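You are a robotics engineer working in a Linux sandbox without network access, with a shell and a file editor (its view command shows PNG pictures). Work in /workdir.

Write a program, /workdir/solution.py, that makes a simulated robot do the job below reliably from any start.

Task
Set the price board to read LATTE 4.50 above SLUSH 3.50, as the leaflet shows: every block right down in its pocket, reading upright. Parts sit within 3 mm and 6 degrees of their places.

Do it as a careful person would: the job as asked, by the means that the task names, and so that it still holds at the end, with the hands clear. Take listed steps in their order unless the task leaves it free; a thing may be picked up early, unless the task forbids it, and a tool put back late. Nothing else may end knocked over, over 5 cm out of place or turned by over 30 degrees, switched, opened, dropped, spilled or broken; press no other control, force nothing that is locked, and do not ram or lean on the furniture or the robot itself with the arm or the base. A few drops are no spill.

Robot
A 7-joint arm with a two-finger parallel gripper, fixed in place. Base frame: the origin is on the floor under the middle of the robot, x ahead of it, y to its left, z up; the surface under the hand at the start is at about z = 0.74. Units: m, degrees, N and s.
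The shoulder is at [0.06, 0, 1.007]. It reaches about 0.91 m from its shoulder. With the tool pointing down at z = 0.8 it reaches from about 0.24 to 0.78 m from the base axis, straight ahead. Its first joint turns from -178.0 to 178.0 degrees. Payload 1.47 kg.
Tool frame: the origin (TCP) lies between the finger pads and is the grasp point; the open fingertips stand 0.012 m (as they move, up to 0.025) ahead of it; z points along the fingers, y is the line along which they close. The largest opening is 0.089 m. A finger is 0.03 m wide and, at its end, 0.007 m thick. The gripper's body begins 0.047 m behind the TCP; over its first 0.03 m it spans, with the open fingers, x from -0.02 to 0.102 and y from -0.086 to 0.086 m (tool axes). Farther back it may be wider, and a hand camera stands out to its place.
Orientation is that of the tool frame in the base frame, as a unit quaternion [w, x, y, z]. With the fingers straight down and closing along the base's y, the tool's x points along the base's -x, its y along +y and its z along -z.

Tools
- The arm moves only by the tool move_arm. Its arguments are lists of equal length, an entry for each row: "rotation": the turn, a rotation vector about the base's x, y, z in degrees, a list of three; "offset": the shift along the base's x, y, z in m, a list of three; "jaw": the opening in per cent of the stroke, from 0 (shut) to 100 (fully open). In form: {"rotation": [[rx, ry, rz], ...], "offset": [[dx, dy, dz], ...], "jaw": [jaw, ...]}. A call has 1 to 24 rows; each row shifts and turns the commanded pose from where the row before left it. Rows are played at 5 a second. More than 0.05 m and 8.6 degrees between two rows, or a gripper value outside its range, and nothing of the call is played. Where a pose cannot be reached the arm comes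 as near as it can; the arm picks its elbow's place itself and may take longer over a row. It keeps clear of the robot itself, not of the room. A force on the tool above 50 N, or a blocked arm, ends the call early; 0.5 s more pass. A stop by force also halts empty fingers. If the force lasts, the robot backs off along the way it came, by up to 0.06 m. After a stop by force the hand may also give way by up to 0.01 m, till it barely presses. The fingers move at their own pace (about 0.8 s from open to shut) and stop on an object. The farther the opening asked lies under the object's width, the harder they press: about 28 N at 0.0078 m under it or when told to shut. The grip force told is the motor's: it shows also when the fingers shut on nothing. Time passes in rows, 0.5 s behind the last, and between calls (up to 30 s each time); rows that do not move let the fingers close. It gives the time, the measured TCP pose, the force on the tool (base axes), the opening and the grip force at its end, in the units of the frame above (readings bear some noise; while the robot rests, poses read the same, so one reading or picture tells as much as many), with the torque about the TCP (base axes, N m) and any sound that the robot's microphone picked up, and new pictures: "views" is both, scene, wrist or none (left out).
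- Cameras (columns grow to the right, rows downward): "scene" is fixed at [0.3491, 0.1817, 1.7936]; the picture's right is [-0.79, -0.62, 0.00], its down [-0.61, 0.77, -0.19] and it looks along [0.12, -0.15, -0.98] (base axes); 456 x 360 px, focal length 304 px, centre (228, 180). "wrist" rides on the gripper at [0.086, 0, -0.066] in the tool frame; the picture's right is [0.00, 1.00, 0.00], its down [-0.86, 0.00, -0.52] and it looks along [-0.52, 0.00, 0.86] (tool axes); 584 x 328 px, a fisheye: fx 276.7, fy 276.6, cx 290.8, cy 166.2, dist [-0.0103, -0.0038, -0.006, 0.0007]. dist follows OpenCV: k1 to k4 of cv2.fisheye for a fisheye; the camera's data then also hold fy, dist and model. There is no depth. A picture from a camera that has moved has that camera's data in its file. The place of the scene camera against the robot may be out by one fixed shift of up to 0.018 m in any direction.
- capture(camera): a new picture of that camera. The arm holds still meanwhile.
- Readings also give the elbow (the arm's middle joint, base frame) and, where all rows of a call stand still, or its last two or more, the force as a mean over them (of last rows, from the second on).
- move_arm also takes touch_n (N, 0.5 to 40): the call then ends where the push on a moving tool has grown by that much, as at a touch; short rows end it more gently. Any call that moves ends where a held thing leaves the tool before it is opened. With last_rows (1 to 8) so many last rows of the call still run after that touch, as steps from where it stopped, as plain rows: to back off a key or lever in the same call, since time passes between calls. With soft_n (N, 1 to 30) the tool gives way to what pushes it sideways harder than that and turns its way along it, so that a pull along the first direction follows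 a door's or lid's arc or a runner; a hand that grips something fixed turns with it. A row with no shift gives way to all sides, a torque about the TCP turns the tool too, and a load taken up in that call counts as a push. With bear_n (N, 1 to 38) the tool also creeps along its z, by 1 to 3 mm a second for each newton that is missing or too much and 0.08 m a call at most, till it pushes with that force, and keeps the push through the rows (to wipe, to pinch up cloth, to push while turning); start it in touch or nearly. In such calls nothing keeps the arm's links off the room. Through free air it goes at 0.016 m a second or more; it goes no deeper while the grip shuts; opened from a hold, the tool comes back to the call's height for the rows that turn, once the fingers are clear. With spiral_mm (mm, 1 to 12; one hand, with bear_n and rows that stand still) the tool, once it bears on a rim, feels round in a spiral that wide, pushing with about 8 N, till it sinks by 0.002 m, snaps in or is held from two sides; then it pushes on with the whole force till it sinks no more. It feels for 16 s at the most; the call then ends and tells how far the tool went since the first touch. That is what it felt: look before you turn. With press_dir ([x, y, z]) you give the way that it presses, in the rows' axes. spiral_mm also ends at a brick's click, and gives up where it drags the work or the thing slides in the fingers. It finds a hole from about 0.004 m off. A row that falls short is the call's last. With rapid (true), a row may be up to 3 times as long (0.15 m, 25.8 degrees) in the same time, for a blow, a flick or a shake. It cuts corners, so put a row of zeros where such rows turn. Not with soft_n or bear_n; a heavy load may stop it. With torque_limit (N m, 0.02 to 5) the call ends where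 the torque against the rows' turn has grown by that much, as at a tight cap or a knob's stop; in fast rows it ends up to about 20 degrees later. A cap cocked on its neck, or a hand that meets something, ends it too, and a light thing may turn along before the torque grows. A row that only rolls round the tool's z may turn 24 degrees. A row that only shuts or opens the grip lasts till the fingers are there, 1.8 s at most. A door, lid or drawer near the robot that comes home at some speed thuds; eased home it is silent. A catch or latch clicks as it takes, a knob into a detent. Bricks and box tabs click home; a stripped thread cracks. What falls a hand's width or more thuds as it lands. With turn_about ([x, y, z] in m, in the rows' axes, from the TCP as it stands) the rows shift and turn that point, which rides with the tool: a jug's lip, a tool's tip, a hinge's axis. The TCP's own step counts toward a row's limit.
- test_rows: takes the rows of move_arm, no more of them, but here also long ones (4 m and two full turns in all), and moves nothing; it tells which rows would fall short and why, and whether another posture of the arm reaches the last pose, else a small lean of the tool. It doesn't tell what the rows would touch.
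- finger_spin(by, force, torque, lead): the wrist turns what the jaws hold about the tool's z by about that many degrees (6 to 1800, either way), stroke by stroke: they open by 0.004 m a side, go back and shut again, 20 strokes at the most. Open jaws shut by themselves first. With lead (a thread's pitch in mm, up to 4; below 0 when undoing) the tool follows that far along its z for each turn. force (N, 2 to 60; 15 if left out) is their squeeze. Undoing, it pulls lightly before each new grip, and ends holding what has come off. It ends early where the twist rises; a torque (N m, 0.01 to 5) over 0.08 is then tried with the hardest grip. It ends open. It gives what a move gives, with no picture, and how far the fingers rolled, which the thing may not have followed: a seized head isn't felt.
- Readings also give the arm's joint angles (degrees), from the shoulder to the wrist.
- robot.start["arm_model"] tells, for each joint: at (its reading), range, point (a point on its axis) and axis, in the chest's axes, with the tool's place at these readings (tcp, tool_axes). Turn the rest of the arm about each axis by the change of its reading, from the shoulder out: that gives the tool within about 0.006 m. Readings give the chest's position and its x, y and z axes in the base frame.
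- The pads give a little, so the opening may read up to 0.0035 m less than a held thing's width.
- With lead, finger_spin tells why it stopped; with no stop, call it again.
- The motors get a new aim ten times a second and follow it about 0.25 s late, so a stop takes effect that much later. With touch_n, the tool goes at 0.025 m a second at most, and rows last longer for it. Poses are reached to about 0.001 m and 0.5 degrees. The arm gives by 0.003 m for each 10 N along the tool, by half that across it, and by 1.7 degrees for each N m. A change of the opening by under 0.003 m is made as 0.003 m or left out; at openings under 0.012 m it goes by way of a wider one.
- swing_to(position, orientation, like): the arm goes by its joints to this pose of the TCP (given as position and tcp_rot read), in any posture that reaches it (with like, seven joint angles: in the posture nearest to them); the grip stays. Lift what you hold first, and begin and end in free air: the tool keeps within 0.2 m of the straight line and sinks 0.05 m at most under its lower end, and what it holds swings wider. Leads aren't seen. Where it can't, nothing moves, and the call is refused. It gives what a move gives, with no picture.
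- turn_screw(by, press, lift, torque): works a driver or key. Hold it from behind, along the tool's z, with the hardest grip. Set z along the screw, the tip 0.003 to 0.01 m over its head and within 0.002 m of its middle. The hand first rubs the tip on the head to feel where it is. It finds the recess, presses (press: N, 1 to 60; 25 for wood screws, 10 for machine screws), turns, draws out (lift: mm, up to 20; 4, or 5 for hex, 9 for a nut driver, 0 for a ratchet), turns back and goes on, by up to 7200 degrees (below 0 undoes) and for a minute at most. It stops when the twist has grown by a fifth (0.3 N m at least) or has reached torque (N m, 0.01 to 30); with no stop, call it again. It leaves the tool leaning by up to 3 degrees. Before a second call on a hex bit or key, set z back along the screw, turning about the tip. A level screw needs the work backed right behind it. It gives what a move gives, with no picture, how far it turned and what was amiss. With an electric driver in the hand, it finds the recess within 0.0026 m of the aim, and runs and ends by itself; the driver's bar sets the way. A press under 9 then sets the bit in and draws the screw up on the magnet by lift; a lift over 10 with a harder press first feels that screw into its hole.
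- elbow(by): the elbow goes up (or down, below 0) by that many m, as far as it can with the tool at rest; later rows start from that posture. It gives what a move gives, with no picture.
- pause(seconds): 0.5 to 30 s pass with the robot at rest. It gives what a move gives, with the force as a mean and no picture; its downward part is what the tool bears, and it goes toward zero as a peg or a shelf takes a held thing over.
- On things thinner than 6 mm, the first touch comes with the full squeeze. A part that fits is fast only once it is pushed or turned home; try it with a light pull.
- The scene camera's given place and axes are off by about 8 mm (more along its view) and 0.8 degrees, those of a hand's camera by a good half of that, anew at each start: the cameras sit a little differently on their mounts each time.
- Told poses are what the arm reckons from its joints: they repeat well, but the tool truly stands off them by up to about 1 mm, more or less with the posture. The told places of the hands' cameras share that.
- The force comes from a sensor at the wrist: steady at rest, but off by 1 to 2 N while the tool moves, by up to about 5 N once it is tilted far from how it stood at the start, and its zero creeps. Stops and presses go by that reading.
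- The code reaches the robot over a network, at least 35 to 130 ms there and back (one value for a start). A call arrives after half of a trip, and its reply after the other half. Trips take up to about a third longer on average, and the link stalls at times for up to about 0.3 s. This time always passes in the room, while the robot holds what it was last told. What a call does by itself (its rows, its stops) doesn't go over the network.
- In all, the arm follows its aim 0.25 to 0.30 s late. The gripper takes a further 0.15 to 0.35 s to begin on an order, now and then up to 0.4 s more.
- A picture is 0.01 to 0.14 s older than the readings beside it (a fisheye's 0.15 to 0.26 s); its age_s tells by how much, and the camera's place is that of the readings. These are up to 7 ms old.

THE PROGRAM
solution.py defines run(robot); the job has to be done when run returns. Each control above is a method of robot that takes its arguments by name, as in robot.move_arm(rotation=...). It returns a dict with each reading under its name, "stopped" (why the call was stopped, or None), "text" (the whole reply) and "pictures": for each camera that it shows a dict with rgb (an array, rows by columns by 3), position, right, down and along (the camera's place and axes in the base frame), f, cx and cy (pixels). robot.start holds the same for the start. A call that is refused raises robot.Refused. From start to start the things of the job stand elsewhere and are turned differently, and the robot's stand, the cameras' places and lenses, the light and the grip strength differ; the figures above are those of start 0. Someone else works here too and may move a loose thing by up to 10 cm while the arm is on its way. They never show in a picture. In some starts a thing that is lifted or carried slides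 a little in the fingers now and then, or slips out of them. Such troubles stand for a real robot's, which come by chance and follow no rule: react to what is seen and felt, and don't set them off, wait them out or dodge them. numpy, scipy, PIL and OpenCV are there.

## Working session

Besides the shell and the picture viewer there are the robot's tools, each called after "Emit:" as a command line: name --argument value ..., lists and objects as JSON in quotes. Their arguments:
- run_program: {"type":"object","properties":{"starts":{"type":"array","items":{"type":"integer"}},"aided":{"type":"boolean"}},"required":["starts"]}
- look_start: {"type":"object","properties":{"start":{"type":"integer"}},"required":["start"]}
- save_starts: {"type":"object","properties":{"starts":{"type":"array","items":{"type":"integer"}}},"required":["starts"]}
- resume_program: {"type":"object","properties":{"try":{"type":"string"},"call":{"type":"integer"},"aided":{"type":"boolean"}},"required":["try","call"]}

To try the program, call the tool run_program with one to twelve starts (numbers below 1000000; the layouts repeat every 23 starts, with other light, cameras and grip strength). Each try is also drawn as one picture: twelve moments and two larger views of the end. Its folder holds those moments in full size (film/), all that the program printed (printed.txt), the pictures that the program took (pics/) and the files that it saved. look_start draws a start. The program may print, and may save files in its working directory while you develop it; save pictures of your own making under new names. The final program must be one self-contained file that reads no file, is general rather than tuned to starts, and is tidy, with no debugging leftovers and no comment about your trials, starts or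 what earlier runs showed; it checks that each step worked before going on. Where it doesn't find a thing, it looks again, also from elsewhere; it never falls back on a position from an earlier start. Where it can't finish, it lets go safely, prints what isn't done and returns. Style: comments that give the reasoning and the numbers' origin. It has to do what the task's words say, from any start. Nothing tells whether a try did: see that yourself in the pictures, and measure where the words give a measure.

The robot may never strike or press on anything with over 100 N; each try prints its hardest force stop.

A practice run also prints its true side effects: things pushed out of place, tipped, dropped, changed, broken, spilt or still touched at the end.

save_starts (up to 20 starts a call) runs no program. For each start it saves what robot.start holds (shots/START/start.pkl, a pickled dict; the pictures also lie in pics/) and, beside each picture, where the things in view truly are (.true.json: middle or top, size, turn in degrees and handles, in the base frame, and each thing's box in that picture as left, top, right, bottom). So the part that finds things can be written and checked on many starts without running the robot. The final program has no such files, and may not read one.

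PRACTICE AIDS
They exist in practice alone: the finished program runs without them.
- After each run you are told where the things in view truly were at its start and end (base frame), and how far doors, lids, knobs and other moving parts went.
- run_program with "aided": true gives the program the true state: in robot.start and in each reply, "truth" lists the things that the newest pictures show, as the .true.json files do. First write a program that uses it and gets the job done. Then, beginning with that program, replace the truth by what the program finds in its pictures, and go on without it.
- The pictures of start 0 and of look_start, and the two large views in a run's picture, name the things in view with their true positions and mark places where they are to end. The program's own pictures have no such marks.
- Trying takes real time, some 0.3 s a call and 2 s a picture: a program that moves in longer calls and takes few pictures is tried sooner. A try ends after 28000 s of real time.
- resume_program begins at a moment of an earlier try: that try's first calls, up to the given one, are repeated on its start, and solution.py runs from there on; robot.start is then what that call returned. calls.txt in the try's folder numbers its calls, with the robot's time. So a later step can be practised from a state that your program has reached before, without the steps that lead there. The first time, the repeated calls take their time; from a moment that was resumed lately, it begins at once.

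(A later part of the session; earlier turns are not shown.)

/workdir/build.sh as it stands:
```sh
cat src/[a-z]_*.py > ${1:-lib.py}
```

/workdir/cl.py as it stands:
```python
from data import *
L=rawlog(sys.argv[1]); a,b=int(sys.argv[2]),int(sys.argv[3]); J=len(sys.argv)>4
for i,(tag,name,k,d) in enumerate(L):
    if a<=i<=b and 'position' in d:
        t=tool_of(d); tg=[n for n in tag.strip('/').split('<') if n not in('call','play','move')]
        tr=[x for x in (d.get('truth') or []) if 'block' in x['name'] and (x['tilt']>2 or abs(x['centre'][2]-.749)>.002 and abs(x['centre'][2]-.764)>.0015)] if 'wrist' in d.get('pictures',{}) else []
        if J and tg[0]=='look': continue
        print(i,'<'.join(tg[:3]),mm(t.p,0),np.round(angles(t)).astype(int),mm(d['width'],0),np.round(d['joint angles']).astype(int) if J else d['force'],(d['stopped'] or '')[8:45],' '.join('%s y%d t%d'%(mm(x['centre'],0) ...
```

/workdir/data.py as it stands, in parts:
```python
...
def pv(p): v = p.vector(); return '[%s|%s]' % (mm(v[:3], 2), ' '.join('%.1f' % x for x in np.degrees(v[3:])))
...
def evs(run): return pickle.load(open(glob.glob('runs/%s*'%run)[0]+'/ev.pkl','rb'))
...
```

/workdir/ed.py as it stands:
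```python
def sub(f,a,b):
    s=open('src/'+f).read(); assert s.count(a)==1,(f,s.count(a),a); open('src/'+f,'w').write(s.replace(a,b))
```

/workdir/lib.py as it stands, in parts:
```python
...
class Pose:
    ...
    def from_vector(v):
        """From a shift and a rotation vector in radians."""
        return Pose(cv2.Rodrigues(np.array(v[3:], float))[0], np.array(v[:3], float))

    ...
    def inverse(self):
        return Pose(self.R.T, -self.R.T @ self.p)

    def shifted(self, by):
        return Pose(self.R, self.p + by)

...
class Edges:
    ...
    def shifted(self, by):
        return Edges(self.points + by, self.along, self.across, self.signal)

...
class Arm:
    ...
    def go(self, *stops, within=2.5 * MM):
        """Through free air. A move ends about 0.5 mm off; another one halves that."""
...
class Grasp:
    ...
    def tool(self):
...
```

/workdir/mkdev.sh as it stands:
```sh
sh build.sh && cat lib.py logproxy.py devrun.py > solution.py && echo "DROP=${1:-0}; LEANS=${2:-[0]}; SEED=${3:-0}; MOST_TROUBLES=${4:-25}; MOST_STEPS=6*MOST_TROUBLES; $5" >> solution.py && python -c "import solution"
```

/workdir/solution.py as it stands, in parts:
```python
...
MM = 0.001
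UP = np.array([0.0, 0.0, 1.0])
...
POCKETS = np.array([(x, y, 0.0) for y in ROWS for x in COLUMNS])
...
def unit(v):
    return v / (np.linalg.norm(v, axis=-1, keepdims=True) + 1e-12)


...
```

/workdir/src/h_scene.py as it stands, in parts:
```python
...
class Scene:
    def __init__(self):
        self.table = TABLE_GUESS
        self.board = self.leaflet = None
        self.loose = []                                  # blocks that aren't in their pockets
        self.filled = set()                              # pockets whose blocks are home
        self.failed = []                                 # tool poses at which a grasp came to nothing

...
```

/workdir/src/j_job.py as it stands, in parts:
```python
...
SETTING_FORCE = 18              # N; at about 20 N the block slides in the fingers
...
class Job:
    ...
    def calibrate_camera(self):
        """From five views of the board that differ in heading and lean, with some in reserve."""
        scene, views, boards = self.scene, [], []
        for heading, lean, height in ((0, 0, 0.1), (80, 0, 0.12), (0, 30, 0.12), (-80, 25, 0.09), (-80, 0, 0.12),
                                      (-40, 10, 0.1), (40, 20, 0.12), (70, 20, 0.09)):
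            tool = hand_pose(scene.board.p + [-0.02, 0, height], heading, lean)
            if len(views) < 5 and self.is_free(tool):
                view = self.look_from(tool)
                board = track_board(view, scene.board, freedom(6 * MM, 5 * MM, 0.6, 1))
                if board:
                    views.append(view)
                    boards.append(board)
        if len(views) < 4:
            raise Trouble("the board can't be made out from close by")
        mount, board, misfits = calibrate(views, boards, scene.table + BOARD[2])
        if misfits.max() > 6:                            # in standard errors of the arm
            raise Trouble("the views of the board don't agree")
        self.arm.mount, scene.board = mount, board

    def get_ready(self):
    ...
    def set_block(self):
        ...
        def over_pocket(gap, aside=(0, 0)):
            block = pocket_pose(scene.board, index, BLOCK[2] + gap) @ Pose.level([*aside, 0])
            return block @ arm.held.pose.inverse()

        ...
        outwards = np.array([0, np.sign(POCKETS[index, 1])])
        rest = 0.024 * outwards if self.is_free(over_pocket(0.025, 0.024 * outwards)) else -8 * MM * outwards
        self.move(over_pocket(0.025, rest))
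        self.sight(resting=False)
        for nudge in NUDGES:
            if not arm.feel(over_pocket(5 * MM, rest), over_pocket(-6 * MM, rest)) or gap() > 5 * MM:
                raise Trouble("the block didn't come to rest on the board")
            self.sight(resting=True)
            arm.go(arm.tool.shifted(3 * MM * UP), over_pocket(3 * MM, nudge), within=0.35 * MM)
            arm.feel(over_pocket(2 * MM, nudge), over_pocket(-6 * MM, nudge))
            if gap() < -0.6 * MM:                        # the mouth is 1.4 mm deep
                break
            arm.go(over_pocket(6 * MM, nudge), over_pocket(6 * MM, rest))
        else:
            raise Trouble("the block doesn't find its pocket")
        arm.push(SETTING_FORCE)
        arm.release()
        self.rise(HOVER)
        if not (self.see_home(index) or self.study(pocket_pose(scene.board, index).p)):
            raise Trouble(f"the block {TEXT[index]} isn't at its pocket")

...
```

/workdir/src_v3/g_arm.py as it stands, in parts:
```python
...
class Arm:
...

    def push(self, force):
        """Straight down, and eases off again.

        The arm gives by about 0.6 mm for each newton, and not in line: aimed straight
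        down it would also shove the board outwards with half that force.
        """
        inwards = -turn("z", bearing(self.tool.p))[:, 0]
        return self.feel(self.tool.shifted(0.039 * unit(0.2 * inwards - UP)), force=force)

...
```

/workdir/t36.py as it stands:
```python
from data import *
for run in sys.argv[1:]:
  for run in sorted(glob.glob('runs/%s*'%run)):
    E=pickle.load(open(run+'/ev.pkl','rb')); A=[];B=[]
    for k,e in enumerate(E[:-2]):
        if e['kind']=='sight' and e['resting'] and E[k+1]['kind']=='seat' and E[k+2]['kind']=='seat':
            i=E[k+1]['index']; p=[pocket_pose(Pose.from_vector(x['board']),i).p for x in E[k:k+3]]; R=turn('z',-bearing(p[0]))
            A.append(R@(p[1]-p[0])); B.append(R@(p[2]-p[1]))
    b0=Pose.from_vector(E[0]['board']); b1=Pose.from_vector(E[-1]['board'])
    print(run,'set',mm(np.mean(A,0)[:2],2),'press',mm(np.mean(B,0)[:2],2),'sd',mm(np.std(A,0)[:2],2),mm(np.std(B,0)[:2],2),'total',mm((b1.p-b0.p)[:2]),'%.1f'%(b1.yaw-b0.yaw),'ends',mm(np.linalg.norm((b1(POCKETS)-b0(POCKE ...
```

```bash
cd /workdir && rm -rf src_v3 && cp -r src src_v3 && cp solution.py final_v1.py && python3 - <<'E'
from ed import sub
sub('g_arm.py','''    def push(self, force):
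        """Straight down, and eases off again.
''','''    def push(self, force, aside=0.0):
        """Straight down, or slanting by aside per metre, and eases off again.
''')
sub('g_arm.py','unit(0.2 * inwards - UP)','unit(0.2 * inwards + aside - UP)')
sub('h_scene.py','''        self.board = self.leaflet = None
''','''        self.board = self.board_at_first = self.leaflet = None
''')
sub('j_job.py','''        self.arm.mount, scene.board = mount, board
''','''        self.arm.mount = mount
        scene.board = scene.board_at_first = board
''')
sub('j_job.py','''        arm.push(SETTING_FORCE)
''','''        # Each push drags the loose board by up to half a millimetre, so it slants against the drift.
        drift = scene.board(POCKETS[index]) - scene.board_at_first(POCKETS[index])
        arm.push(SETTING_FORCE, np.clip(-drift / (7 * MM), -0.25, 0.25) * [1, 1, 0])
''')
E
sh mkdev.sh
```

```text
(no output)
```

Emit:
run_program --starts '[3,31,34,42]' --aided true

```text
start 3: the program ran to its end; ended at 736 s after 434 calls; force stops 0; side effects: none; picture: runs/026_start3/film.png
truly, at the start (base frame, m): price board middle [0.585, 0.105, 0.751], turned -95.0 degrees; letter block middle [0.751, 0.297, 0.749], turned -126.0 degrees; letter block middle [0.464, -0.171, 0.749], turned -75.0 degrees; letter block middle [0.772, -0.151, 0.749], turned 160.0 degrees; letter block middle [0.621, -0.217, 0.749], turned -95.0 degrees; letter block middle [0.638, 0.356, 0.749], turned -95.0 degrees; number block middle [0.611, -0.136, 0.749], turned -79.0 degrees; number block middle [0.744, 0.112, 0.749], turned -176.0 degrees; number block middle [0.815, 0.313, 0.749], turned 146.0 degrees; letter block middle [0.537, -0.183, 0.749],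 turned -176.0 degrees; letter block middle [0.608, 0.427, 0.749], turned -80.0 degrees; letter block middle [0.722, -0.064, 0.749], turned -6.0 degrees; letter block middle [0.455, 0.376, 0.749], turned 87.0 degrees; letter block middle [0.685, -0.214, 0.749], turned -170.0 degrees; number block middle [0.732, 0.203, 0.749], turned 42.0 degrees; number block middle [0.437, 0.263, 0.749], turned -91.0 degrees
truly, at the end (base frame, m): price board middle [0.581, 0.104, 0.751], turned -96.0 degrees; letter block middle [0.568, 0.23, 0.764], turned -96.0 degrees; letter block middle [0.636, 0.223, 0.764], turned -96.0 degrees; letter block middle [0.627, 0.142, 0.764], turned -96.0 degrees; letter block middle [0.631, 0.182, 0.764], turned -96.0 degrees; letter block middle [0.623, 0.101, 0.764], turned -96.0 degrees; number block middle [0.616, 0.03, 0.764], turned -96.0 degrees; number block middle [0.611, -0.023, 0.764], turned -96.0 degrees; number block middle [0.539, -0.057, 0.764], turned -96.0 degrees; letter block middle [0.572, 0.271, 0.764], turned -96.0 degrees; letter block middle [0.639, 0.264, 0.764], turned -96.0 degrees; letter block middle [0.563, 0.189, 0.764], turned -96.0 degrees; letter block middle [0.56, 0.148, 0.764], turned -96.0 degrees; letter block middle [0.556, 0.107, 0.764], turned -96.0 degrees; number block middle [0.548, 0.037, 0.764], turned -95.0 degrees; number block middle [0.543, -0.016, 0.764], turned -96.0 degrees
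misfit 1.1 ready 28 16  832 48 |30 U . |51 5 . |73 S . |96 3 . |124 H . |144 S . |177 0 . |199 A . |220 E . |241 5 . |262 L . |284 4 . |307 T . |327 T q2 l10 s0 k0 o9 |337 T . |358 L q2 l10 s0 k0 o9 |368 L . |388 0 q3 l50 s-8 k0 o9 |410 0 . Done: the board reads LATTE 4.50 above SLUSH 3.50.

start 31: the program ran to its end; ended at 829 s after 490 calls; force stops 0; side effects: none; picture: runs/026_start31/film.png
truly, at the start (base frame, m): price board middle [0.575, 0.041, 0.751], turned -90.0 degrees; letter block middle [0.721, 0.295, 0.749], turned -67.0 degrees; letter block middle [0.429, -0.166, 0.749], turned -53.0 degrees; letter block middle [0.563, -0.347, 0.749], turned 155.0 degrees; letter block middle [0.489, -0.187, 0.749], turned -89.0 degrees; letter block middle [0.614, 0.287, 0.749], turned -78.0 degrees; number block middle [0.593, -0.248, 0.749], turned -49.0 degrees; number block middle [0.732, 0.063, 0.749], turned 167.0 degrees; number block middle [0.6, 0.422, 0.749], turned -172.0 degrees; letter block middle [0.525, -0.24, 0.749], turned -146.0 degrees; letter block middle [0.629, 0.361, 0.749], turned -135.0 degrees; letter block middle [0.706, -0.132, 0.749], turned 30.0 degrees; letter block middle [0.509, 0.399, 0.749], turned -55.0 degrees; letter block middle [0.713, -0.236, 0.749], turned -139.0 degrees; number block middle [0.706, 0.222, 0.749], turned 57.0 degrees; number block middle [0.557, 0.287, 0.749], turned -94.0 degrees
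truly, at the end (base frame, m): price board middle [0.581, 0.042, 0.751], turned -93.0 degrees; letter block middle [0.561, 0.167, 0.764], turned -93.0 degrees; letter block middle [0.629, 0.164, 0.764], turned -93.0 degrees; letter block middle [0.627, 0.123, 0.764], turned -93.0 degrees; letter block middle [0.625, 0.082, 0.764], turned -93.0 degrees; letter block middle [0.623, 0.041, 0.764], turned -93.0 degrees; number block middle [0.62, -0.03, 0.764], turned -93.0 degrees; number block middle [0.55, -0.08, 0.764], turned -93.0 degrees; number block middle [0.615, -0.124, 0.764], turned -93.0 degrees; letter block middle [0.563, 0.208, 0.764], turned -93.0 degrees; letter block middle [0.631, 0.205, 0.764], turned -93.0 degrees; letter block middle [0.56, 0.126, 0.764], turned -93.0 degrees; letter block middle [0.558, 0.085, 0.764], turned -93.0 degrees; letter block middle [0.556, 0.044, 0.764], turned -93.0 degrees; number block middle [0.552, -0.027, 0.764], turned -93.0 degrees; number block middle [0.617, -0.083, 0.764], turned -93.0 degrees
misfit 0.7 ready 28 16  764 4 |30 T . |52 L . |74 4 . |96 A . |127 0 . |148 3 . |178 0 . |201 S . |223 T . |246 S . |271 H . |293 U . |314 5 .NOTHOME study330(5 h18 t8 z768 true t8 err 0 -0 1) |341 5 q0 l0 s0 k0 o9 WIGGLE 8 Looking again: the block is stuck in the board.
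study354(5 h18 t10 z769 true t10 err 0 -1 1) |364 5 q2 l0 s0 k0 o9 |375 5 . |395 E . |417 L q1 l10 s0 k0 o9 |430 L . |452 5 q2 l30 s0 k0 o9 |463 5 . Done: the board reads LATTE 4.50 above SLUSH 3.50.

start 34: the program ran to its end; ended at 771 s after 440 calls; force stops 0; side effects: none; picture: runs/026_start34/film.png
truly, at the start (base frame, m): price board middle [0.574, 0.06, 0.751], turned -90.0 degrees; letter block middle [0.701, 0.285, 0.749], turned -109.0 degrees; letter block middle [0.455, -0.167, 0.749], turned -94.0 degrees; letter block middle [0.713, -0.3, 0.749], turned 163.0 degrees; letter block middle [0.616, -0.317, 0.749], turned -83.0 degrees; letter block middle [0.63, 0.295, 0.749], turned -81.0 degrees; number block middle [0.569, -0.211, 0.749], turned -48.0 degrees; number block middle [0.706, 0.082, 0.749], turned 176.0 degrees; number block middle [0.729, 0.384, 0.749], turned -172.0 degrees; letter block middle [0.445, -0.272, 0.749], turned 162.0 degrees; letter block middle [0.524, 0.407, 0.749], turned -71.0 degrees; letter block middle [0.723, -0.087, 0.749], turned 15.0 degrees; letter block middle [0.382, 0.321, 0.749], turned 47.0 degrees; letter block middle [0.64, -0.194, 0.749], turned -178.0 degrees; number block middle [0.7, 0.174, 0.749], turned -105.0 degrees; number block middle [0.509, 0.328, 0.749], turned -122.0 degrees
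truly, at the end (base frame, m): price board middle [0.573, 0.06, 0.751], turned -90.0 degrees; letter block middle [0.613, 0.225, 0.764], turned -89.0 degrees; letter block middle [0.614, 0.184, 0.764], turned -90.0 degrees; letter block middle [0.615, 0.102, 0.764], turned -90.0 degrees; letter block middle [0.614, 0.143, 0.764], turned -89.0 degrees; letter block middle [0.615, 0.06, 0.764], turned -90.0 degrees; number block middle [0.615, -0.011, 0.764], turned -90.0 degrees; number block middle [0.548, -0.064, 0.764], turned -90.0 degrees; number block middle [0.548, -0.105, 0.764], turned -89.0 degrees; letter block middle [0.546, 0.101, 0.764], turned -90.0 degrees; letter block middle [0.546, 0.183, 0.764], turned -90.0 degrees; letter block middle [0.546, 0.142, 0.764], turned -90.0 degrees; letter block middle [0.546, 0.224, 0.764], turned -89.0 degrees; letter block middle [0.547, 0.06, 0.764], turned -90.0 degrees; number block middle [0.548, -0.011, 0.764], turned -90.0 degrees; number block middle [0.616, -0.063, 0.764], turned -90.0 degrees
misfit 0.8 ready 28 16  764 -12 |30 S . |50 S . |79 H . |101 5 . |123 4 . |145 L . |168 T . |190 3 . |211 L . |233 A . |256 E . |277 T . |307 0 . |329 5 q3 l0 s0 k0 o9 |339 5 . |362 0 q2 l20 s0 k0 o9 |381 0 . |403 U q0 l30 s0 k0 o9 |414 U . Done: the board reads LATTE 4.50 above SLUSH 3.50.

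start 42: the program ran to its end; ended at 925 s after 544 calls; force stops 0; side effects: none; picture: runs/026_start42/film.png
truly, at the start (base frame, m): price board middle [0.552, 0.139, 0.751], turned -94.0 degrees; letter block middle [0.685, 0.283, 0.749], turned -91.0 degrees; letter block middle [0.392, -0.099, 0.749], turned -109.0 degrees; letter block middle [0.719, -0.214, 0.749], turned 156.0 degrees; letter block middle [0.47, -0.114, 0.749], turned -38.0 degrees; letter block middle [0.611, 0.411, 0.749], turned -76.0 degrees; number block middle [0.598, -0.129, 0.749], turned -84.0 degrees; number block middle [0.736, 0.199, 0.749], turned -154.0 degrees; number block middle [0.715, 0.395, 0.749], turned 162.0 degrees; letter block middle [0.519, -0.181, 0.749], turned -173.0 degrees; letter block middle [0.642, 0.499, 0.749], turned -116.0 degrees; letter block middle [0.708, -0.04, 0.749], turned 113.0 degrees; letter block middle [0.574, 0.471, 0.749], turned -67.0 degrees; letter block middle [0.727, 0.022, 0.749], turned -158.0 degrees; number block middle [0.745, 0.272, 0.749], turned 109.0 degrees; number block middle [0.384, 0.289, 0.749], turned 121.0 degrees
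truly, at the end (base frame, m): price board middle [0.553, 0.136, 0.751], turned -91.0 degrees; letter block middle [0.597, 0.3, 0.764], turned -91.0 degrees; letter block middle [0.597, 0.259, 0.764], turned -91.0 degrees; letter block middle [0.596, 0.218, 0.764], turned -91.0 degrees; letter block middle [0.595, 0.177, 0.764], turned -91.0 degrees; letter block middle [0.595, 0.136, 0.764], turned -91.0 degrees; number block middle [0.593, 0.065, 0.764], turned -91.0 degrees; number block middle [0.525, 0.013, 0.764], turned -91.0 degrees; number block middle [0.524, -0.027, 0.764], turned -91.0 degrees; letter block middle [0.529, 0.301, 0.764], turned -91.0 degrees; letter block middle [0.529, 0.26, 0.764], turned -91.0 degrees; letter block middle [0.528, 0.219, 0.764], turned -91.0 degrees; letter block middle [0.528, 0.178, 0.764], turned -91.0 degrees; letter block middle [0.527, 0.137, 0.764], turned -91.0 degrees; number block middle [0.526, 0.066, 0.764], turned -91.0 degrees; number block middle [0.593, 0.012, 0.764], turned -91.0 degrees
misfit 0.6 study30(A h18 t0 z749 true t0 err -1 0 0) ready 38 16  780 140 |40 T . |62 T . |82 S Looking again: the block didn't come to rest on the board.
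|99 S . |121 U . |143 E . |163 S . |185 4 .SLID [0.33 -0.54 -4.51|3.1 0.0 0.5] .NOTHOME study208(4 h18 t7 z768 true t8 err -1 -0 1) |219 4 q1 l0 s0 k0 o9 WIGGLE 3 |232 4 . |254 5 . |277 A . |300 L . |320 H q1 l0 s0 k0 o9 |338 H . |360 5 q1 l10 s0 k0 o9 |370 5 . |392 0 q1 l20 s0 k0 o9 |412 0 . |434 L q2 l20 s0 k0 o9 |444 L . |466 0 q3 l20 s0 k0 o9 |486 0 . |508 3 q3 l30 s0 k0 o9 |518 3 . Done: the board reads LATTE 4.50 above SLUSH 3.50.
```

```bash
cd /workdir && python3 t36.py 026; python3 cl.py 026_start31 314 332; python3 cl.py 026_start42 82 100;  python3 cl.py 026_start42 185 209; python3 - <<'E'
from data import *
for run,a,b in (('026_start31',314,331),('026_start42',82,100),('026_start42',185,209)):
    E=evs(run); b0=Pose.from_vector(E[0]['board'])
    for e in E:
        if a<=e['call']<=b:
            print(run,e['call'],e['kind'],'board',pv(b0.inverse()@Pose.from_vector(e['board'])),e.get('index',''),pv(Pose.from_vector(e['h0']).inverse()@Pose.from_vector(e['held'])) if 'held' in e else '', pv(Pose.from_vector(e['off'])) if e.get('off') is not None else '')
E
```

```text
runs/026_start3 set -0.47 0.03 press 0.04 0.08 sd 0.48 0.28 0.16 0.16 total -3.8 -0.7 -0.4 ends 5.0
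runs/026_start31 set -0.25 -0.11 press 0.05 -0.01 sd 0.41 0.35 0.13 0.16 total 6.3 1.3 -3.1 ends 15.5
runs/026_start34 set -0.21 0.06 press -0.05 0.02 sd 0.28 0.15 0.11 0.16 total -2.1 -0.4 0.1 ends 2.3
runs/026_start42 set -0.72 0.09 press 0.03 0.02 sd 0.54 0.35 0.14 0.16 total 0.2 -3.1 3.4 ends 11.2
314 feel<take<take 557 286 772 [86  0  0] 45 [0.2, 0.1, -0.5]  
315 grip<take<take 557 286 772 [86  0  0] 38 [0.3, 0.2, -0.1]  
316 go<rise<rise 557 286 817 [86  0  0] 38 [-0.3, 0.2, -0.6]  
317 go<set_block<set_block 640 -84 820 [90  0  1] 38 [0.1, 0.2, -0.3]  
318 look<sight<sight 640 -84 820 [90  0  1] 38 [-0.1, 0.2, -0.5]  640 -83 793 y-90 t1
319 feel<set_block<set_block 640 -84 798 [90  0 -1] 38 [-0.1, -0.2, -0.2] in row 7: the force on the tool chang 
320 look<sight<sight 640 -84 798 [90  0 -1] 38 [-0.2, 0.0, -0.5]  641 -83 771 y-89 t1
321 go<set_block<set_block 616 -83 801 [90 -1  0] 38 [0.2, 0.2, -0.2]  
322 go<set_block<set_block 616 -84 801 [90  0  0] 38 [-0.3, 0.1, -0.2]  
323 go<set_block<set_block 616 -84 801 [90  0 -1] 38 [0.1, 0.3, -0.5]  
324 feel<set_block<set_block 617 -83 797 [91  0  0] 38 [0.1, -0.3, 0.4] in row 5: the force on the tool chang 
325 feel<push<set_block 615 -84 788 [90 -1  0] 39 [0.4, -0.6, -6.0] in row 1: the force on the tool chang 
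326 grip<release<set_block 616 -83 788 [90 -1  0] 51 [0.0, 0.0, -0.1]  
327 go<rise<rise 616 -82 836 [90 -1  0] 51 [0.0, 0.4, -0.3]  
328 go<rise<rise 616 -82 833 [90 -1  0] 51 [-0.1, 0.1, -0.4]  
329 look<see_home<see_home 616 -82 833 [90 -1  0] 51 [-0.2, 0.1, -0.3]  616 -83 767 y-89 t8
330 go<rise<rise 616 -83 850 [90 -1  0] 51 [0.0, 0.2, 0.0]  
331 go<look_from<study 617 -83 849 [126   0   0] 89 [0.2, 0.1, -0.4]  
332 look<look_from<study 617 -83 849 [126   0   0] 89 [0.3, 0.2, -0.1]  616 -83 767 y-89 t8
82 feel<take<take 519 -182 772 [6 0 0] 53 [0.2, 0.1, 0.3]  
83 grip<take<take 519 -182 772 [6 0 0] 38 [0.1, -0.1, 0.3]  
84 go<rise<rise 518 -182 817 [6 0 0] 38 [0.2, -0.1, -0.4]  
85 go<set_block<set_block 515 307 819 [86  0  0] 38 [0.2, -0.1, -0.4]  
86 look<sight<sight 515 307 819 [86  0  0] 38 [0.2, 0.0, -0.4]  515 308 796 y-94 t0
87 feel<set_block<set_block 515 306 788 [86 -1  0] 38 [0.2, -0.7, 2.2]  
88 go<rise<rise 515 307 850 [86 -1  0] 38 [0.1, 0.1, -0.2]  
89 go<look_from<put_aside 519 385 816 [85 -1  0] 38 [0.3, -0.1, 0.3]  
90 look<look_from<put_aside 520 385 816 [85 -1  0] 38 [0.2, -0.2, 0.0]  519 386 798 y-95 t0
91 feel<put_aside<recover 520 386 767 [85 -1  0] 38 [0.2, -0.3, 0.0] in row 10: the force on the tool chan 
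92 grip<release<put_aside 520 386 767 [85 -1  0] 50 [0.2, -0.3, -0.2]  
93 go<rise<rise 519 386 811 [85 -1  0] 50 [0.1, -0.1, -0.4]  
94 go<rise<rise 519 386 850 [85 -1  0] 50 [0.5, -0.2, 0.2]  
95 go<look_from<take_stock 522 140 912 [-4 20  0] 89 [0.4, 0.0, -0.1]  
96 look<look_from<take_stock 522 140 913 [-4 20  0] 89 [0.5, 0.0, 0.0]  
97 go<look_from<look_at 520 387 818 [84  0  0] 52 [0.3, -0.2, 0.1]  
98 look<look_from<look_at 520 387 818 [84  0  0] 52 [0.3, -0.2, 0.0]  
99 feel<take<take 521 386 772 [85  0  0] 52 [0.1, 0.1, 0.0]  
100 grip<take<take 521 386 772 [85  0  0] 38 [0.4, 0.2, 0.3]  
185 feel<take<take 598 -129 773 [-85   0   0] 50 [0.2, -0.1, -0.1]  
186 grip<take<take 598 -128 773 [-85   0   0] 38 [0.0, 0.0, 0.2]  
187 go<rise<rise 598 -128 818 [-85   0   0] 38 [0.1, -0.1, -0.2]  
188 go<set_block<set_block 612 64 819 [-94   0   0] 38 [0.0, 0.1, -0.5]  
189 look<sight<sight 612 63 819 [-94   0   0] 38 [0.0, 0.1, -0.5]  612 63 795 y-94 t0
190 feel<set_block<set_block 612 64 795 [-94  -1   0] 38 [-0.2, -0.3, 0.1] in row 7: the force on the tool chang 
191 look<sight<sight 612 64 795 [-94  -1   0] 38 [-0.1, -0.4, -0.1]  612 64 771 y-94 t1
192 go<set_block<set_block 590 66 799 [-95   0   1] 38 [3.6, 0.2, 1.2]  
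193 go<set_block<set_block 590 65 799 [-95  -1   1] 38 [5.7, -0.8, 1.9]  
194 go<set_block<set_block 588 65 799 [-94  -1   0] 38 [4.3, -0.9, 3.5]  
195 feel<set_block<set_block 588 65 799 [-94   0   0] 38 [0.9, -0.6, -0.1] in row 2: the force on the tool chang 
196 go<set_block<set_block 612 64 801 [-95  -1   0] 38 [-0.1, -0.3, -0.2]  
197 feel<set_block<set_block 612 66 800 [-94  -1   0] 38 [-0.2, 2.1, -0.7] in row 4: the force on the tool chang 
198 look<sight<sight 612 66 800 [-94  -1   0] 38 [-0.3, 2.3, -0.8]  613 65 771 y-94 t5
199 go<set_block<set_block 600 65 804 [-93   0  -3] 38 [0.2, 0.2, -0.4]  
200 go<set_block<set_block 601 67 802 [-93   0  -3] 38 [0.1, -0.4, -0.3]  
201 go<set_block<set_block 600 68 802 [-93  -1  -3] 38 [0.3, -0.1, -0.2]  
202 feel<set_block<set_block 601 67 799 [-93  -1  -3] 38 [0.0, -0.5, 0.0] in row 5: the force on the tool chang 
203 feel<push<set_block 599 67 794 [-93  -1  -3] 38 [-0.9, -0.5, -4.9] in row 1: the force on the tool chang 
204 grip<release<set_block 600 67 794 [-93  -1  -2] 50 [0.0, 0.0, -0.2]  
205 go<rise<rise 600 67 842 [-93   0  -3] 50 [0.0, -0.2, -0.2]  
206 go<rise<rise 600 67 840 [-93  -1  -2] 50 [-0.1, -0.1, -0.3]  
207 look<see_home<see_home 600 67 840 [-93  -1  -2] 50 [0.0, -0.1, -0.3]  600 67 767 y-93 t8
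208 go<rise<rise 600 67 850 [-93  -1  -2] 50 [0.2, -0.3, -0.2]  
209 go<look_from<study 600 68 848 [-128    0    0] 89 [-0.1, 0.0, 0.0]  
026_start31 318 sight board [1.00 -1.64 0.72|0.1 -0.0 0.2]  [-0.45 0.21 -2.45|-0.3 0.5 0.1] 
026_start31 320 sight board [0.94 -1.52 0.75|0.1 0.0 0.2]  [0.15 0.14 -0.01|0.0 0.0 -0.1] 
026_start31 329 seat board [0.92 -1.68 0.57|0.1 0.0 0.2] 6  [0.52 -1.57 2.27|8.5 0.1 0.2]
026_start31 329 nothome board [0.92 -1.68 0.57|0.1 0.0 0.2] 6  
026_start42 86 sight board [0.81 -0.84 -0.27|0.0 -0.1 0.1]  [0.08 0.11 1.05|-0.0 0.8 -0.0] 
026_start42 98 take board [0.14 -0.68 -0.29|0.1 -0.0 0.1]   
026_start42 189 sight board [0.33 -0.91 0.35|0.3 0.0 -0.0]  [1.02 -0.14 0.69|-0.1 -0.5 -0.0] 
026_start42 191 sight board [0.35 -0.81 0.36|0.3 0.0 -0.0]  [-0.44 0.11 -0.62|-0.1 0.1 0.0] 
026_start42 198 sight board [-0.02 7.12 0.38|0.3 0.1 2.3]  [0.33 -0.54 -4.51|3.1 0.0 0.5] 
026_start42 207 seat board [0.10 7.52 0.29|0.2 0.0 2.4] 5  [-0.32 -1.52 2.63|7.3 0.5 -0.6]
026_start42 207 nothome board [0.10 7.52 0.29|0.2 0.0 2.4] 5  
```

```bash
cd /workdir && rm -rf src && cp -r src_v3 src && python3 - <<'E'
from ed import sub
sub('j_job.py','''            arm.go(arm.tool.shifted(3 * MM * UP), over_pocket(3 * MM, nudge), within=0.35 * MM)
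''','''            # It crosses 1 cm high, so as not to catch the rim if it slides down in the fingers.
            arm.go(over_pocket(0.01, rest), over_pocket(0.01, nudge), over_pocket(3 * MM, nudge), within=0.35 * MM)
''')
sub('j_job.py','''            arm.go(over_pocket(6 * MM, nudge), over_pocket(6 * MM, rest))
''','''            arm.go(over_pocket(0.01, nudge), over_pocket(0.01, rest))
''')
E
sh mkdev.sh; sed -n '/def set_block/,/def off_seat/p' src/j_job.py
```

```text
    def set_block(self):
        arm, scene = self.arm, self.scene
        index = scene.free_pockets(arm.held.char)[0]

        def over_pocket(gap, aside=(0, 0)):
            block = pocket_pose(scene.board, index, BLOCK[2] + gap) @ Pose.level([*aside, 0])
            return block @ arm.held.pose.inverse()

        def gap():
            return (arm.tool.p - over_pocket(0).p)[2]

        # The block is first rested on the board's top, to measure it: on the margin, where it
        # can't tip into the pocket, or else on the strip between the rows.
        outwards = np.array([0, np.sign(POCKETS[index, 1])])
        rest = 0.024 * outwards if self.is_free(over_pocket(0.025, 0.024 * outwards)) else -8 * MM * outwards
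        self.move(over_pocket(0.025, rest))
        self.sight(resting=False)
        for nudge in NUDGES:
            if not arm.feel(over_pocket(5 * MM, rest), over_pocket(-6 * MM, rest)) or gap() > 5 * MM:
                raise Trouble("the block didn't come to rest on the board")
            self.sight(resting=True)
            # It crosses 1 cm high, so as not to catch the rim if it slides down in the fingers.
            arm.go(over_pocket(0.01, rest), over_pocket(0.01, nudge), over_pocket(3 * MM, nudge), within=0.35 * MM)
            arm.feel(over_pocket(2 * MM, nudge), over_pocket(-6 * MM, nudge))
            if gap() < -0.6 * MM:                        # the mouth is 1.4 mm deep
                break
            arm.go(over_pocket(0.01, nudge), over_pocket(0.01, rest))
        else:
            raise Trouble("the block doesn't find its pocket")
        arm.push(SETTING_FORCE)
        arm.release()
        self.rise(HOVER)
        if not (self.see_home(index) or self.study(pocket_pose(scene.board, index).p)):
            raise Trouble(f"the block {TEXT[index]} isn't at its pocket")

    def off_seat(self, view, index):
```

Emit:
run_program --starts '[42,31,40,36]' --aided true

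```text
start 42: the program ran to its end; ended at 847 s after 489 calls; force stops 0; side effects: none; picture: runs/027_start42/film.png
truly, at the start (base frame, m): price board middle [0.552, 0.139, 0.751], turned -94.0 degrees; letter block middle [0.685, 0.283, 0.749], turned -91.0 degrees; letter block middle [0.392, -0.099, 0.749], turned -109.0 degrees; letter block middle [0.719, -0.214, 0.749], turned 156.0 degrees; letter block middle [0.47, -0.114, 0.749], turned -38.0 degrees; letter block middle [0.611, 0.411, 0.749], turned -76.0 degrees; number block middle [0.598, -0.129, 0.749], turned -84.0 degrees; number block middle [0.736, 0.199, 0.749], turned -154.0 degrees; number block middle [0.715, 0.395, 0.749], turned 162.0 degrees; letter block middle [0.519, -0.181, 0.749], turned -173.0 degrees; letter block middle [0.642, 0.499, 0.749], turned -116.0 degrees; letter block middle [0.708, -0.04, 0.749], turned 113.0 degrees; letter block middle [0.574, 0.471, 0.749], turned -67.0 degrees; letter block middle [0.727, 0.022, 0.749], turned -158.0 degrees; number block middle [0.745, 0.272, 0.749], turned 109.0 degrees; number block middle [0.384, 0.289, 0.749], turned 121.0 degrees
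truly, at the end (base frame, m): price board middle [0.547, 0.139, 0.751], turned -95.0 degrees; letter block middle [0.602, 0.299, 0.764], turned -95.0 degrees; letter block middle [0.599, 0.258, 0.764], turned -95.0 degrees; letter block middle [0.595, 0.217, 0.764], turned -95.0 degrees; letter block middle [0.592, 0.177, 0.764], turned -95.0 degrees; letter block middle [0.589, 0.136, 0.764], turned -95.0 degrees; number block middle [0.583, 0.065, 0.764], turned -94.0 degrees; number block middle [0.511, 0.018, 0.764], turned -95.0 degrees; number block middle [0.508, -0.023, 0.764], turned -94.0 degrees; letter block middle [0.534, 0.305, 0.764], turned -95.0 degrees; letter block middle [0.531, 0.264, 0.764], turned -95.0 degrees; letter block middle [0.528, 0.223, 0.764], turned -95.0 degrees; letter block middle [0.524, 0.182, 0.764], turned -95.0 degrees; letter block middle [0.521, 0.141, 0.764], turned -95.0 degrees; number block middle [0.515, 0.07, 0.764], turned -94.0 degrees; number block middle [0.579, 0.012, 0.764], turned -95.0 degrees
misfit 0.5 study30(A h18 t0 z749 true t0 err -1 0 -0) ready 38 16  780 140 |40 T . |61 T . |83 S . |105 U . |127 E . |149 S . |170 4 SLID [0.67 -0.33 -3.55|-0.2 -0.4 0.1] . |194 5 . |218 A . |240 L . |260 H q1 l0 s0 k0 o9 |278 H . |300 0 q1 l20 s0 k0 o9 |320 0 . |344 5 q1 l10 s0 k0 o9 |354 5 . |374 L q2 l20 s0 k0 o9 |384 L . |405 0 q3 l20 s0 k0 o9 |425 0 . |447 3 q3 l40 s0 k0 o9 |462 3 . Done: the board reads LATTE 4.50 above SLUSH 3.50.

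start 31: the program ran to its end; ended at 896 s after 507 calls; force stops 0; side effects: none; picture: runs/027_start31/film.png
truly, at the start (base frame, m): price board middle [0.575, 0.041, 0.751], turned -90.0 degrees; letter block middle [0.721, 0.295, 0.749], turned -67.0 degrees; letter block middle [0.429, -0.166, 0.749], turned -53.0 degrees; letter block middle [0.563, -0.347, 0.749], turned 155.0 degrees; letter block middle [0.489, -0.187, 0.749], turned -89.0 degrees; letter block middle [0.614, 0.287, 0.749], turned -78.0 degrees; number block middle [0.593, -0.248, 0.749], turned -49.0 degrees; number block middle [0.732, 0.063, 0.749], turned 167.0 degrees; number block middle [0.6, 0.422, 0.749], turned -172.0 degrees; letter block middle [0.525, -0.24, 0.749], turned -146.0 degrees; letter block middle [0.629, 0.361, 0.749], turned -135.0 degrees; letter block middle [0.706, -0.132, 0.749], turned 30.0 degrees; letter block middle [0.509, 0.399, 0.749], turned -55.0 degrees; letter block middle [0.713, -0.236, 0.749], turned -139.0 degrees; number block middle [0.706, 0.222, 0.749], turned 57.0 degrees; number block middle [0.557, 0.287, 0.749], turned -94.0 degrees
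truly, at the end (base frame, m): price board middle [0.569, 0.041, 0.751], turned -90.0 degrees; letter block middle [0.542, 0.164, 0.764], turned -90.0 degrees; letter block middle [0.61, 0.164, 0.764], turned -90.0 degrees; letter block middle [0.611, 0.123, 0.764], turned -89.0 degrees; letter block middle [0.611, 0.082, 0.764], turned -90.0 degrees; letter block middle [0.611, 0.042, 0.764], turned -90.0 degrees; number block middle [0.612, -0.03, 0.764], turned -90.0 degrees; number block middle [0.545, -0.083, 0.764], turned -90.0 degrees; number block middle [0.545, -0.124, 0.764], turned -90.0 degrees; letter block middle [0.542, 0.205, 0.764], turned -90.0 degrees; letter block middle [0.61, 0.205, 0.764], turned -90.0 degrees; letter block middle [0.543, 0.123, 0.764], turned -90.0 degrees; letter block middle [0.543, 0.082, 0.764], turned -90.0 degrees; letter block middle [0.543, 0.041, 0.764], turned -90.0 degrees; number block middle [0.544, -0.03, 0.764], turned -90.0 degrees; number block middle [0.612, -0.083, 0.764], turned -90.0 degrees
misfit 0.6 ready 28 16  764 4 |30 T . |52 L . |74 4 . |96 A . Looking again: the block 0 doesn't lie as it did.
study132(0 h18 t0 z749 true t0 err 1 -0 -0) |138 3 . |166 0 . |188 S . |209 T . |232 S Looking again: the block slipped out of the fingers.
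study239(S h18 t0 z772 true t0 err -0 0 1) |251 S q1 l0 s0 k0 o9 |267 S . |293 H Looking again: the block slipped out of the fingers.
|301 U . |322 5 . |345 E . |376 H . |398 L q1 l10 s0 k0 o9 |408 L . |430 0 q2 l10 s0 k0 o9 |449 0 . |471 5 q2 l30 s0 k0 o9 |482 5 . Done: the board reads LATTE 4.50 above SLUSH 3.50.

start 40: the program ran to its end; ended at 839 s after 486 calls; force stops 0; side effects: none; picture: runs/027_start40/film.png
truly, at the start (base frame, m): price board middle [0.519, 0.038, 0.751], turned -86.0 degrees; letter block middle [0.694, 0.29, 0.749], turned -85.0 degrees; letter block middle [0.419, -0.222, 0.749], turned -62.0 degrees; letter block middle [0.543, -0.343, 0.749], turned 174.0 degrees; letter block middle [0.691, -0.288, 0.749], turned -104.0 degrees; letter block middle [0.609, 0.28, 0.749], turned -81.0 degrees; number block middle [0.511, -0.226, 0.749], turned -70.0 degrees; number block middle [0.652, 0.127, 0.749], turned 163.0 degrees; number block middle [0.782, 0.322, 0.749], turned 132.0 degrees; letter block middle [0.605, -0.203, 0.749], turned 179.0 degrees; letter block middle [0.623, 0.404, 0.749], turned -89.0 degrees; letter block middle [0.691, -0.109, 0.749], turned -22.0 degrees; letter block middle [0.584, 0.34, 0.749], turned -45.0 degrees; letter block middle [0.715, -0.183, 0.749], turned -136.0 degrees; number block middle [0.718, 0.113, 0.749], turned 87.0 degrees; number block middle [0.512, 0.286, 0.749], turned -121.0 degrees
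truly, at the end (base frame, m): price board middle [0.512, 0.038, 0.751], turned -86.0 degrees; letter block middle [0.478, 0.159, 0.764], turned -86.0 degrees; letter block middle [0.546, 0.164, 0.764], turned -86.0 degrees; letter block middle [0.548, 0.123, 0.764], turned -86.0 degrees; letter block middle [0.551, 0.082, 0.764], turned -87.0 degrees; letter block middle [0.554, 0.041, 0.764], turned -86.0 degrees; number block middle [0.559, -0.03, 0.764], turned -86.0 degrees; number block middle [0.494, -0.087, 0.764], turned -86.0 degrees; number block middle [0.497, -0.129, 0.764], turned -87.0 degrees; letter block middle [0.475, 0.2, 0.764], turned -86.0 degrees; letter block middle [0.543, 0.205, 0.764], turned -86.0 degrees; letter block middle [0.48, 0.118, 0.764], turned -86.0 degrees; letter block middle [0.483, 0.077, 0.764], turned -86.0 degrees; letter block middle [0.486, 0.036, 0.764], turned -86.0 degrees; number block middle [0.491, -0.035, 0.764], turned -86.0 degrees; number block middle [0.562, -0.083, 0.764], turned -86.0 degrees
misfit 0.8 ready 28 16  764 40 |32 S Looking again: the block slipped out of the fingers.
study40(S h18 t0 z771 true t0 err -0 -1 0) |51 S q1 l0 s0 k0 o9 |62 5 . |84 T . |106 5 . |128 A . |150 4 . |172 S . |197 L . |217 L . |238 E . |260 S . |280 T . |308 0 . |340 H . |363 3 . |385 U q1 l0 s0 k0 o9 |395 U . |415 0 q2 l50 s-4 k12 o9 Looking again: the block slipped out of the fingers.
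|436 0 q3 l50 s-8 k-12 o9 |456 0 . Done: the board reads LATTE 4.50 above SLUSH 3.50.

start 36: the program ran to its end; ended at 746 s after 454 calls; force stops 0; side effects: none; picture: runs/027_start36/film.png
truly, at the start (base frame, m): price board middle [0.518, 0.201, 0.751], turned -90.0 degrees; letter block middle [0.683, 0.416, 0.749], turned -116.0 degrees; letter block middle [0.529, -0.071, 0.749], turned -109.0 degrees; letter block middle [0.736, -0.088, 0.749], turned 172.0 degrees; letter block middle [0.644, -0.132, 0.749], turned -70.0 degrees; letter block middle [0.649, 0.338, 0.749], turned -99.0 degrees; number block middle [0.6, -0.065, 0.749], turned -78.0 degrees; number block middle [0.681, 0.221, 0.749], turned 153.0 degrees; number block middle [0.716, 0.546, 0.749], turned -170.0 degrees; letter block middle [0.497, -0.15, 0.749], turned 179.0 degrees; letter block middle [0.583, 0.55, 0.749], turned -67.0 degrees; letter block middle [0.698, 0.068, 0.749], turned 20.0 degrees; letter block middle [0.455, 0.518, 0.749], turned -94.0 degrees; letter block middle [0.747, -0.008, 0.749], turned -161.0 degrees; number block middle [0.709, 0.3, 0.749], turned 178.0 degrees; number block middle [0.442, 0.458, 0.749], turned -114.0 degrees
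truly, at the end (base frame, m): price board middle [0.511, 0.2, 0.751], turned -90.0 degrees; letter block middle [0.486, 0.324, 0.764], turned -91.0 degrees; letter block middle [0.554, 0.323, 0.764], turned -90.0 degrees; letter block middle [0.553, 0.282, 0.764], turned -90.0 degrees; letter block middle [0.553, 0.241, 0.764], turned -91.0 degrees; letter block middle [0.553, 0.201, 0.764], turned -90.0 degrees; number block middle [0.553, 0.129, 0.764], turned -91.0 degrees; number block middle [0.484, 0.077, 0.764], turned -90.0 degrees; number block middle [0.484, 0.036, 0.764], turned -90.0 degrees; letter block middle [0.486, 0.365, 0.764], turned -90.0 degrees; letter block middle [0.554, 0.365, 0.764], turned -90.0 degrees; letter block middle [0.485, 0.283, 0.764], turned -91.0 degrees; letter block middle [0.485, 0.242, 0.764], turned -91.0 degrees; letter block middle [0.485, 0.201, 0.764], turned -91.0 degrees; number block middle [0.485, 0.13, 0.764], turned -90.0 degrees; number block middle [0.552, 0.076, 0.764], turned -90.0 degrees
misfit 0.9 ready 28 16  784 212 |30 T . |52 U . |74 5 . |96 S .. |125 S . |147 5 . |169 E . |192 T . |220 0 . |242 4 . |264 A . |284 3 . |305 L q1 l10 s0 k0 o9 |315 L . |335 L q2 l10 s0 k0 o9 |345 L . |367 H q2 l30 s0 k0 o9 |383 H . |405 0 q2 l50 s0 k0 o9 |426 0 . Done: the board reads LATTE 4.50 above SLUSH 3.50.
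```

```bash
cd /workdir && python3 cl.py 027_start40 411 440 | cut -c1-200; python3 cl.py 027_start31 126 137 | cut -c1-200
```

```text
411 go<press<press 480 119 832 [-86   0   0] 50 [0.1, 0.7, -0.1]  
412 look<see_home<see_home 480 119 832 [-86   0   0] 50 [-0.1, 0.6, -0.1]  
413 go<look_from<look_at 739 353 815 [-37  50   0] 57 [0.2, 0.1, 0.0]  
414 look<look_from<look_at 739 353 815 [-37  49   0] 57 [0.1, 0.1, 0.0]  
415 feel<take<take 770 329 769 [-36  50   0] 57 [0.0, 0.6, -0.1]  
416 grip<take<take 770 330 770 [-36  50   0] 39 [-0.2, 0.7, 0.5]  
417 go<rise<rise 770 331 815 [-36  50   0] 22 [-0.1, 0.4, -0.4] in row 4: the held thing left the too 
418 go<rise<rise 770 330 849 [-36  50   0] 22 [0.0, 0.5, -0.5]  
419 go<rise<rise 770 330 850 [-36  50   0] 89 [-0.1, 0.4, -0.4]  
420 go<look_from<take_stock 482 36 912 [ 4 20  0] 89 [0.0, 0.4, -0.3]  
421 look<look_from<take_stock 482 36 912 [ 4 20  0] 89 [-0.2, 0.4, 0.0]  
422 go<look_from<take_stock 604 253 889 [25 20  0] 89 [-0.9, 0.3, -0.3]  
423 look<look_from<take_stock 604 253 889 [25 20  0] 89 [-0.8, 0.6, -0.5]  
424 go<look_from<take_stock 357 297 969 [45 25  0] 89 [-0.2, 0.1, -0.2]  
425 look<look_from<take_stock 358 297 969 [45 25  0] 89 [-0.2, 0.0, -0.3]  
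426 go<look_from<take_stock 478 37 971 [ 5 25  0] 89 [-0.5, 0.6, -0.5]  
427 look<look_from<take_stock 478 37 971 [ 5 25  0] 89 [-0.5, 0.7, -0.4]  
428 go<look_from<take_stock 404 -241 970 [-35  25   0] 89 [-0.2, 0.7, -0.4]  
429 look<look_from<take_stock 404 -240 970 [-35  25   0] 89 [0.0, 0.7, -0.3]  
430 go<look_from<take_stock 563 -290 970 [-30  42   0] 89 [0.1, 0.4, -0.1]  
431 look<look_from<take_stock 562 -290 970 [-30  42   0] 89 [0.0, 0.5, 0.0]  
432 go<look_from<take_stock 638 50 969 [ 5 42  0] 89 [-0.6, 0.6, -0.3]  
433 look<look_from<take_stock 638 50 970 [ 5 42  0] 89 [-0.6, 0.5, -0.2]  
434 go<look_from<look_at 733 294 815 [27 50  0] 49 [-0.1, 0.4, 0.1]  
435 look<look_from<look_at 733 294 815 [27 50  0] 49 [-0.1, 0.2, 0.0]  
436 feel<take<take 763 309 770 [27 50  0] 49 [0.0, 0.6, -0.1]  
437 grip<take<take 763 309 770 [27 50  0] 28 [-0.4, 0.7, 0.1]  
438 go<rise<rise 763 310 815 [27 50  0] 28 [-0.5, 0.2, -0.2]  
439 go<look_from<put_aside 626 252 816 [24 50  0] 28 [-0.5, 0.6, -0.7]  
440 look<look_from<put_aside 626 252 816 [24 50  0] 28 [-0.8, 0.4, -0.5]  647 261 795 y112 t1
126 look<look_from<look_at 600 421 817 [8 0 0] 52 [0.0, 0.0, -0.3]  
127 go<rise<rise 600 422 850 [8 0 0] 52 [-0.1, 0.0, -0.2]  
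128 go<look_from<take_stock 542 40 913 [ 1 20  0] 88 [0.0, -0.3, 0.0]  
129 look<look_from<take_stock 542 41 912 [ 1 20  0] 88 [0.0, -0.4, 0.0]  
130 go<look_from<take_stock 532 370 890 [38 20  0] 88 [0.1, -0.5, -0.1]  
131 look<look_from<take_stock 532 369 890 [38 20  0] 88 [0.1, -0.3, 0.0]  
132 go<look_from<study 663 393 836 [-13  20   0] 88 [-0.2, -0.3, 0.2]  
133 look<look_from<study 663 393 836 [-13  20   0] 88 [-0.1, -0.2, 0.1]  
134 go<look_from<study 681 362 836 [76 20  0] 88 [-0.4, -0.3, -0.1]  
135 look<look_from<study 681 362 836 [76 20  0] 88 [-0.5, -0.3, -0.1]  
136 go<look_from<look_at 707 220 817 [57  0  0] 52 [-0.1, -0.3, -0.2]  
137 look<look_from<look_at 707 220 817 [57  0  0] 52 [0.0, -0.3, 0.0]  
```

```bash
cd /workdir && rm -rf src_v4 && cp -r src src_v4 && sh build.sh solution.py && cp solution.py final_v2.py && python3 -c "import solution; print('ok')" && awk 'length>120' solution.py | wc -l && grep -c -i -E "truth|pickle|open\(" solution.py; diff final_v1.py solution.py; md5sum solution.py
```

```text
ok
0
0
1566c1566,1567
<             arm.go(arm.tool.shifted(3 * MM * UP), over_pocket(3 * MM, nudge), within=0.35 * MM)
---
>             # It crosses 1 cm high, so as not to catch the rim if it slides down in the fingers.
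>             arm.go(over_pocket(0.01, rest), over_pocket(0.01, nudge), over_pocket(3 * MM, nudge), within=0.35 * MM)
1570c1571
<             arm.go(over_pocket(6 * MM, nudge), over_pocket(6 * MM, rest))
---
>             arm.go(over_pocket(0.01, nudge), over_pocket(0.01, rest))
f110efaceb5f6118bbfecfce626c3ab3  solution.py
```

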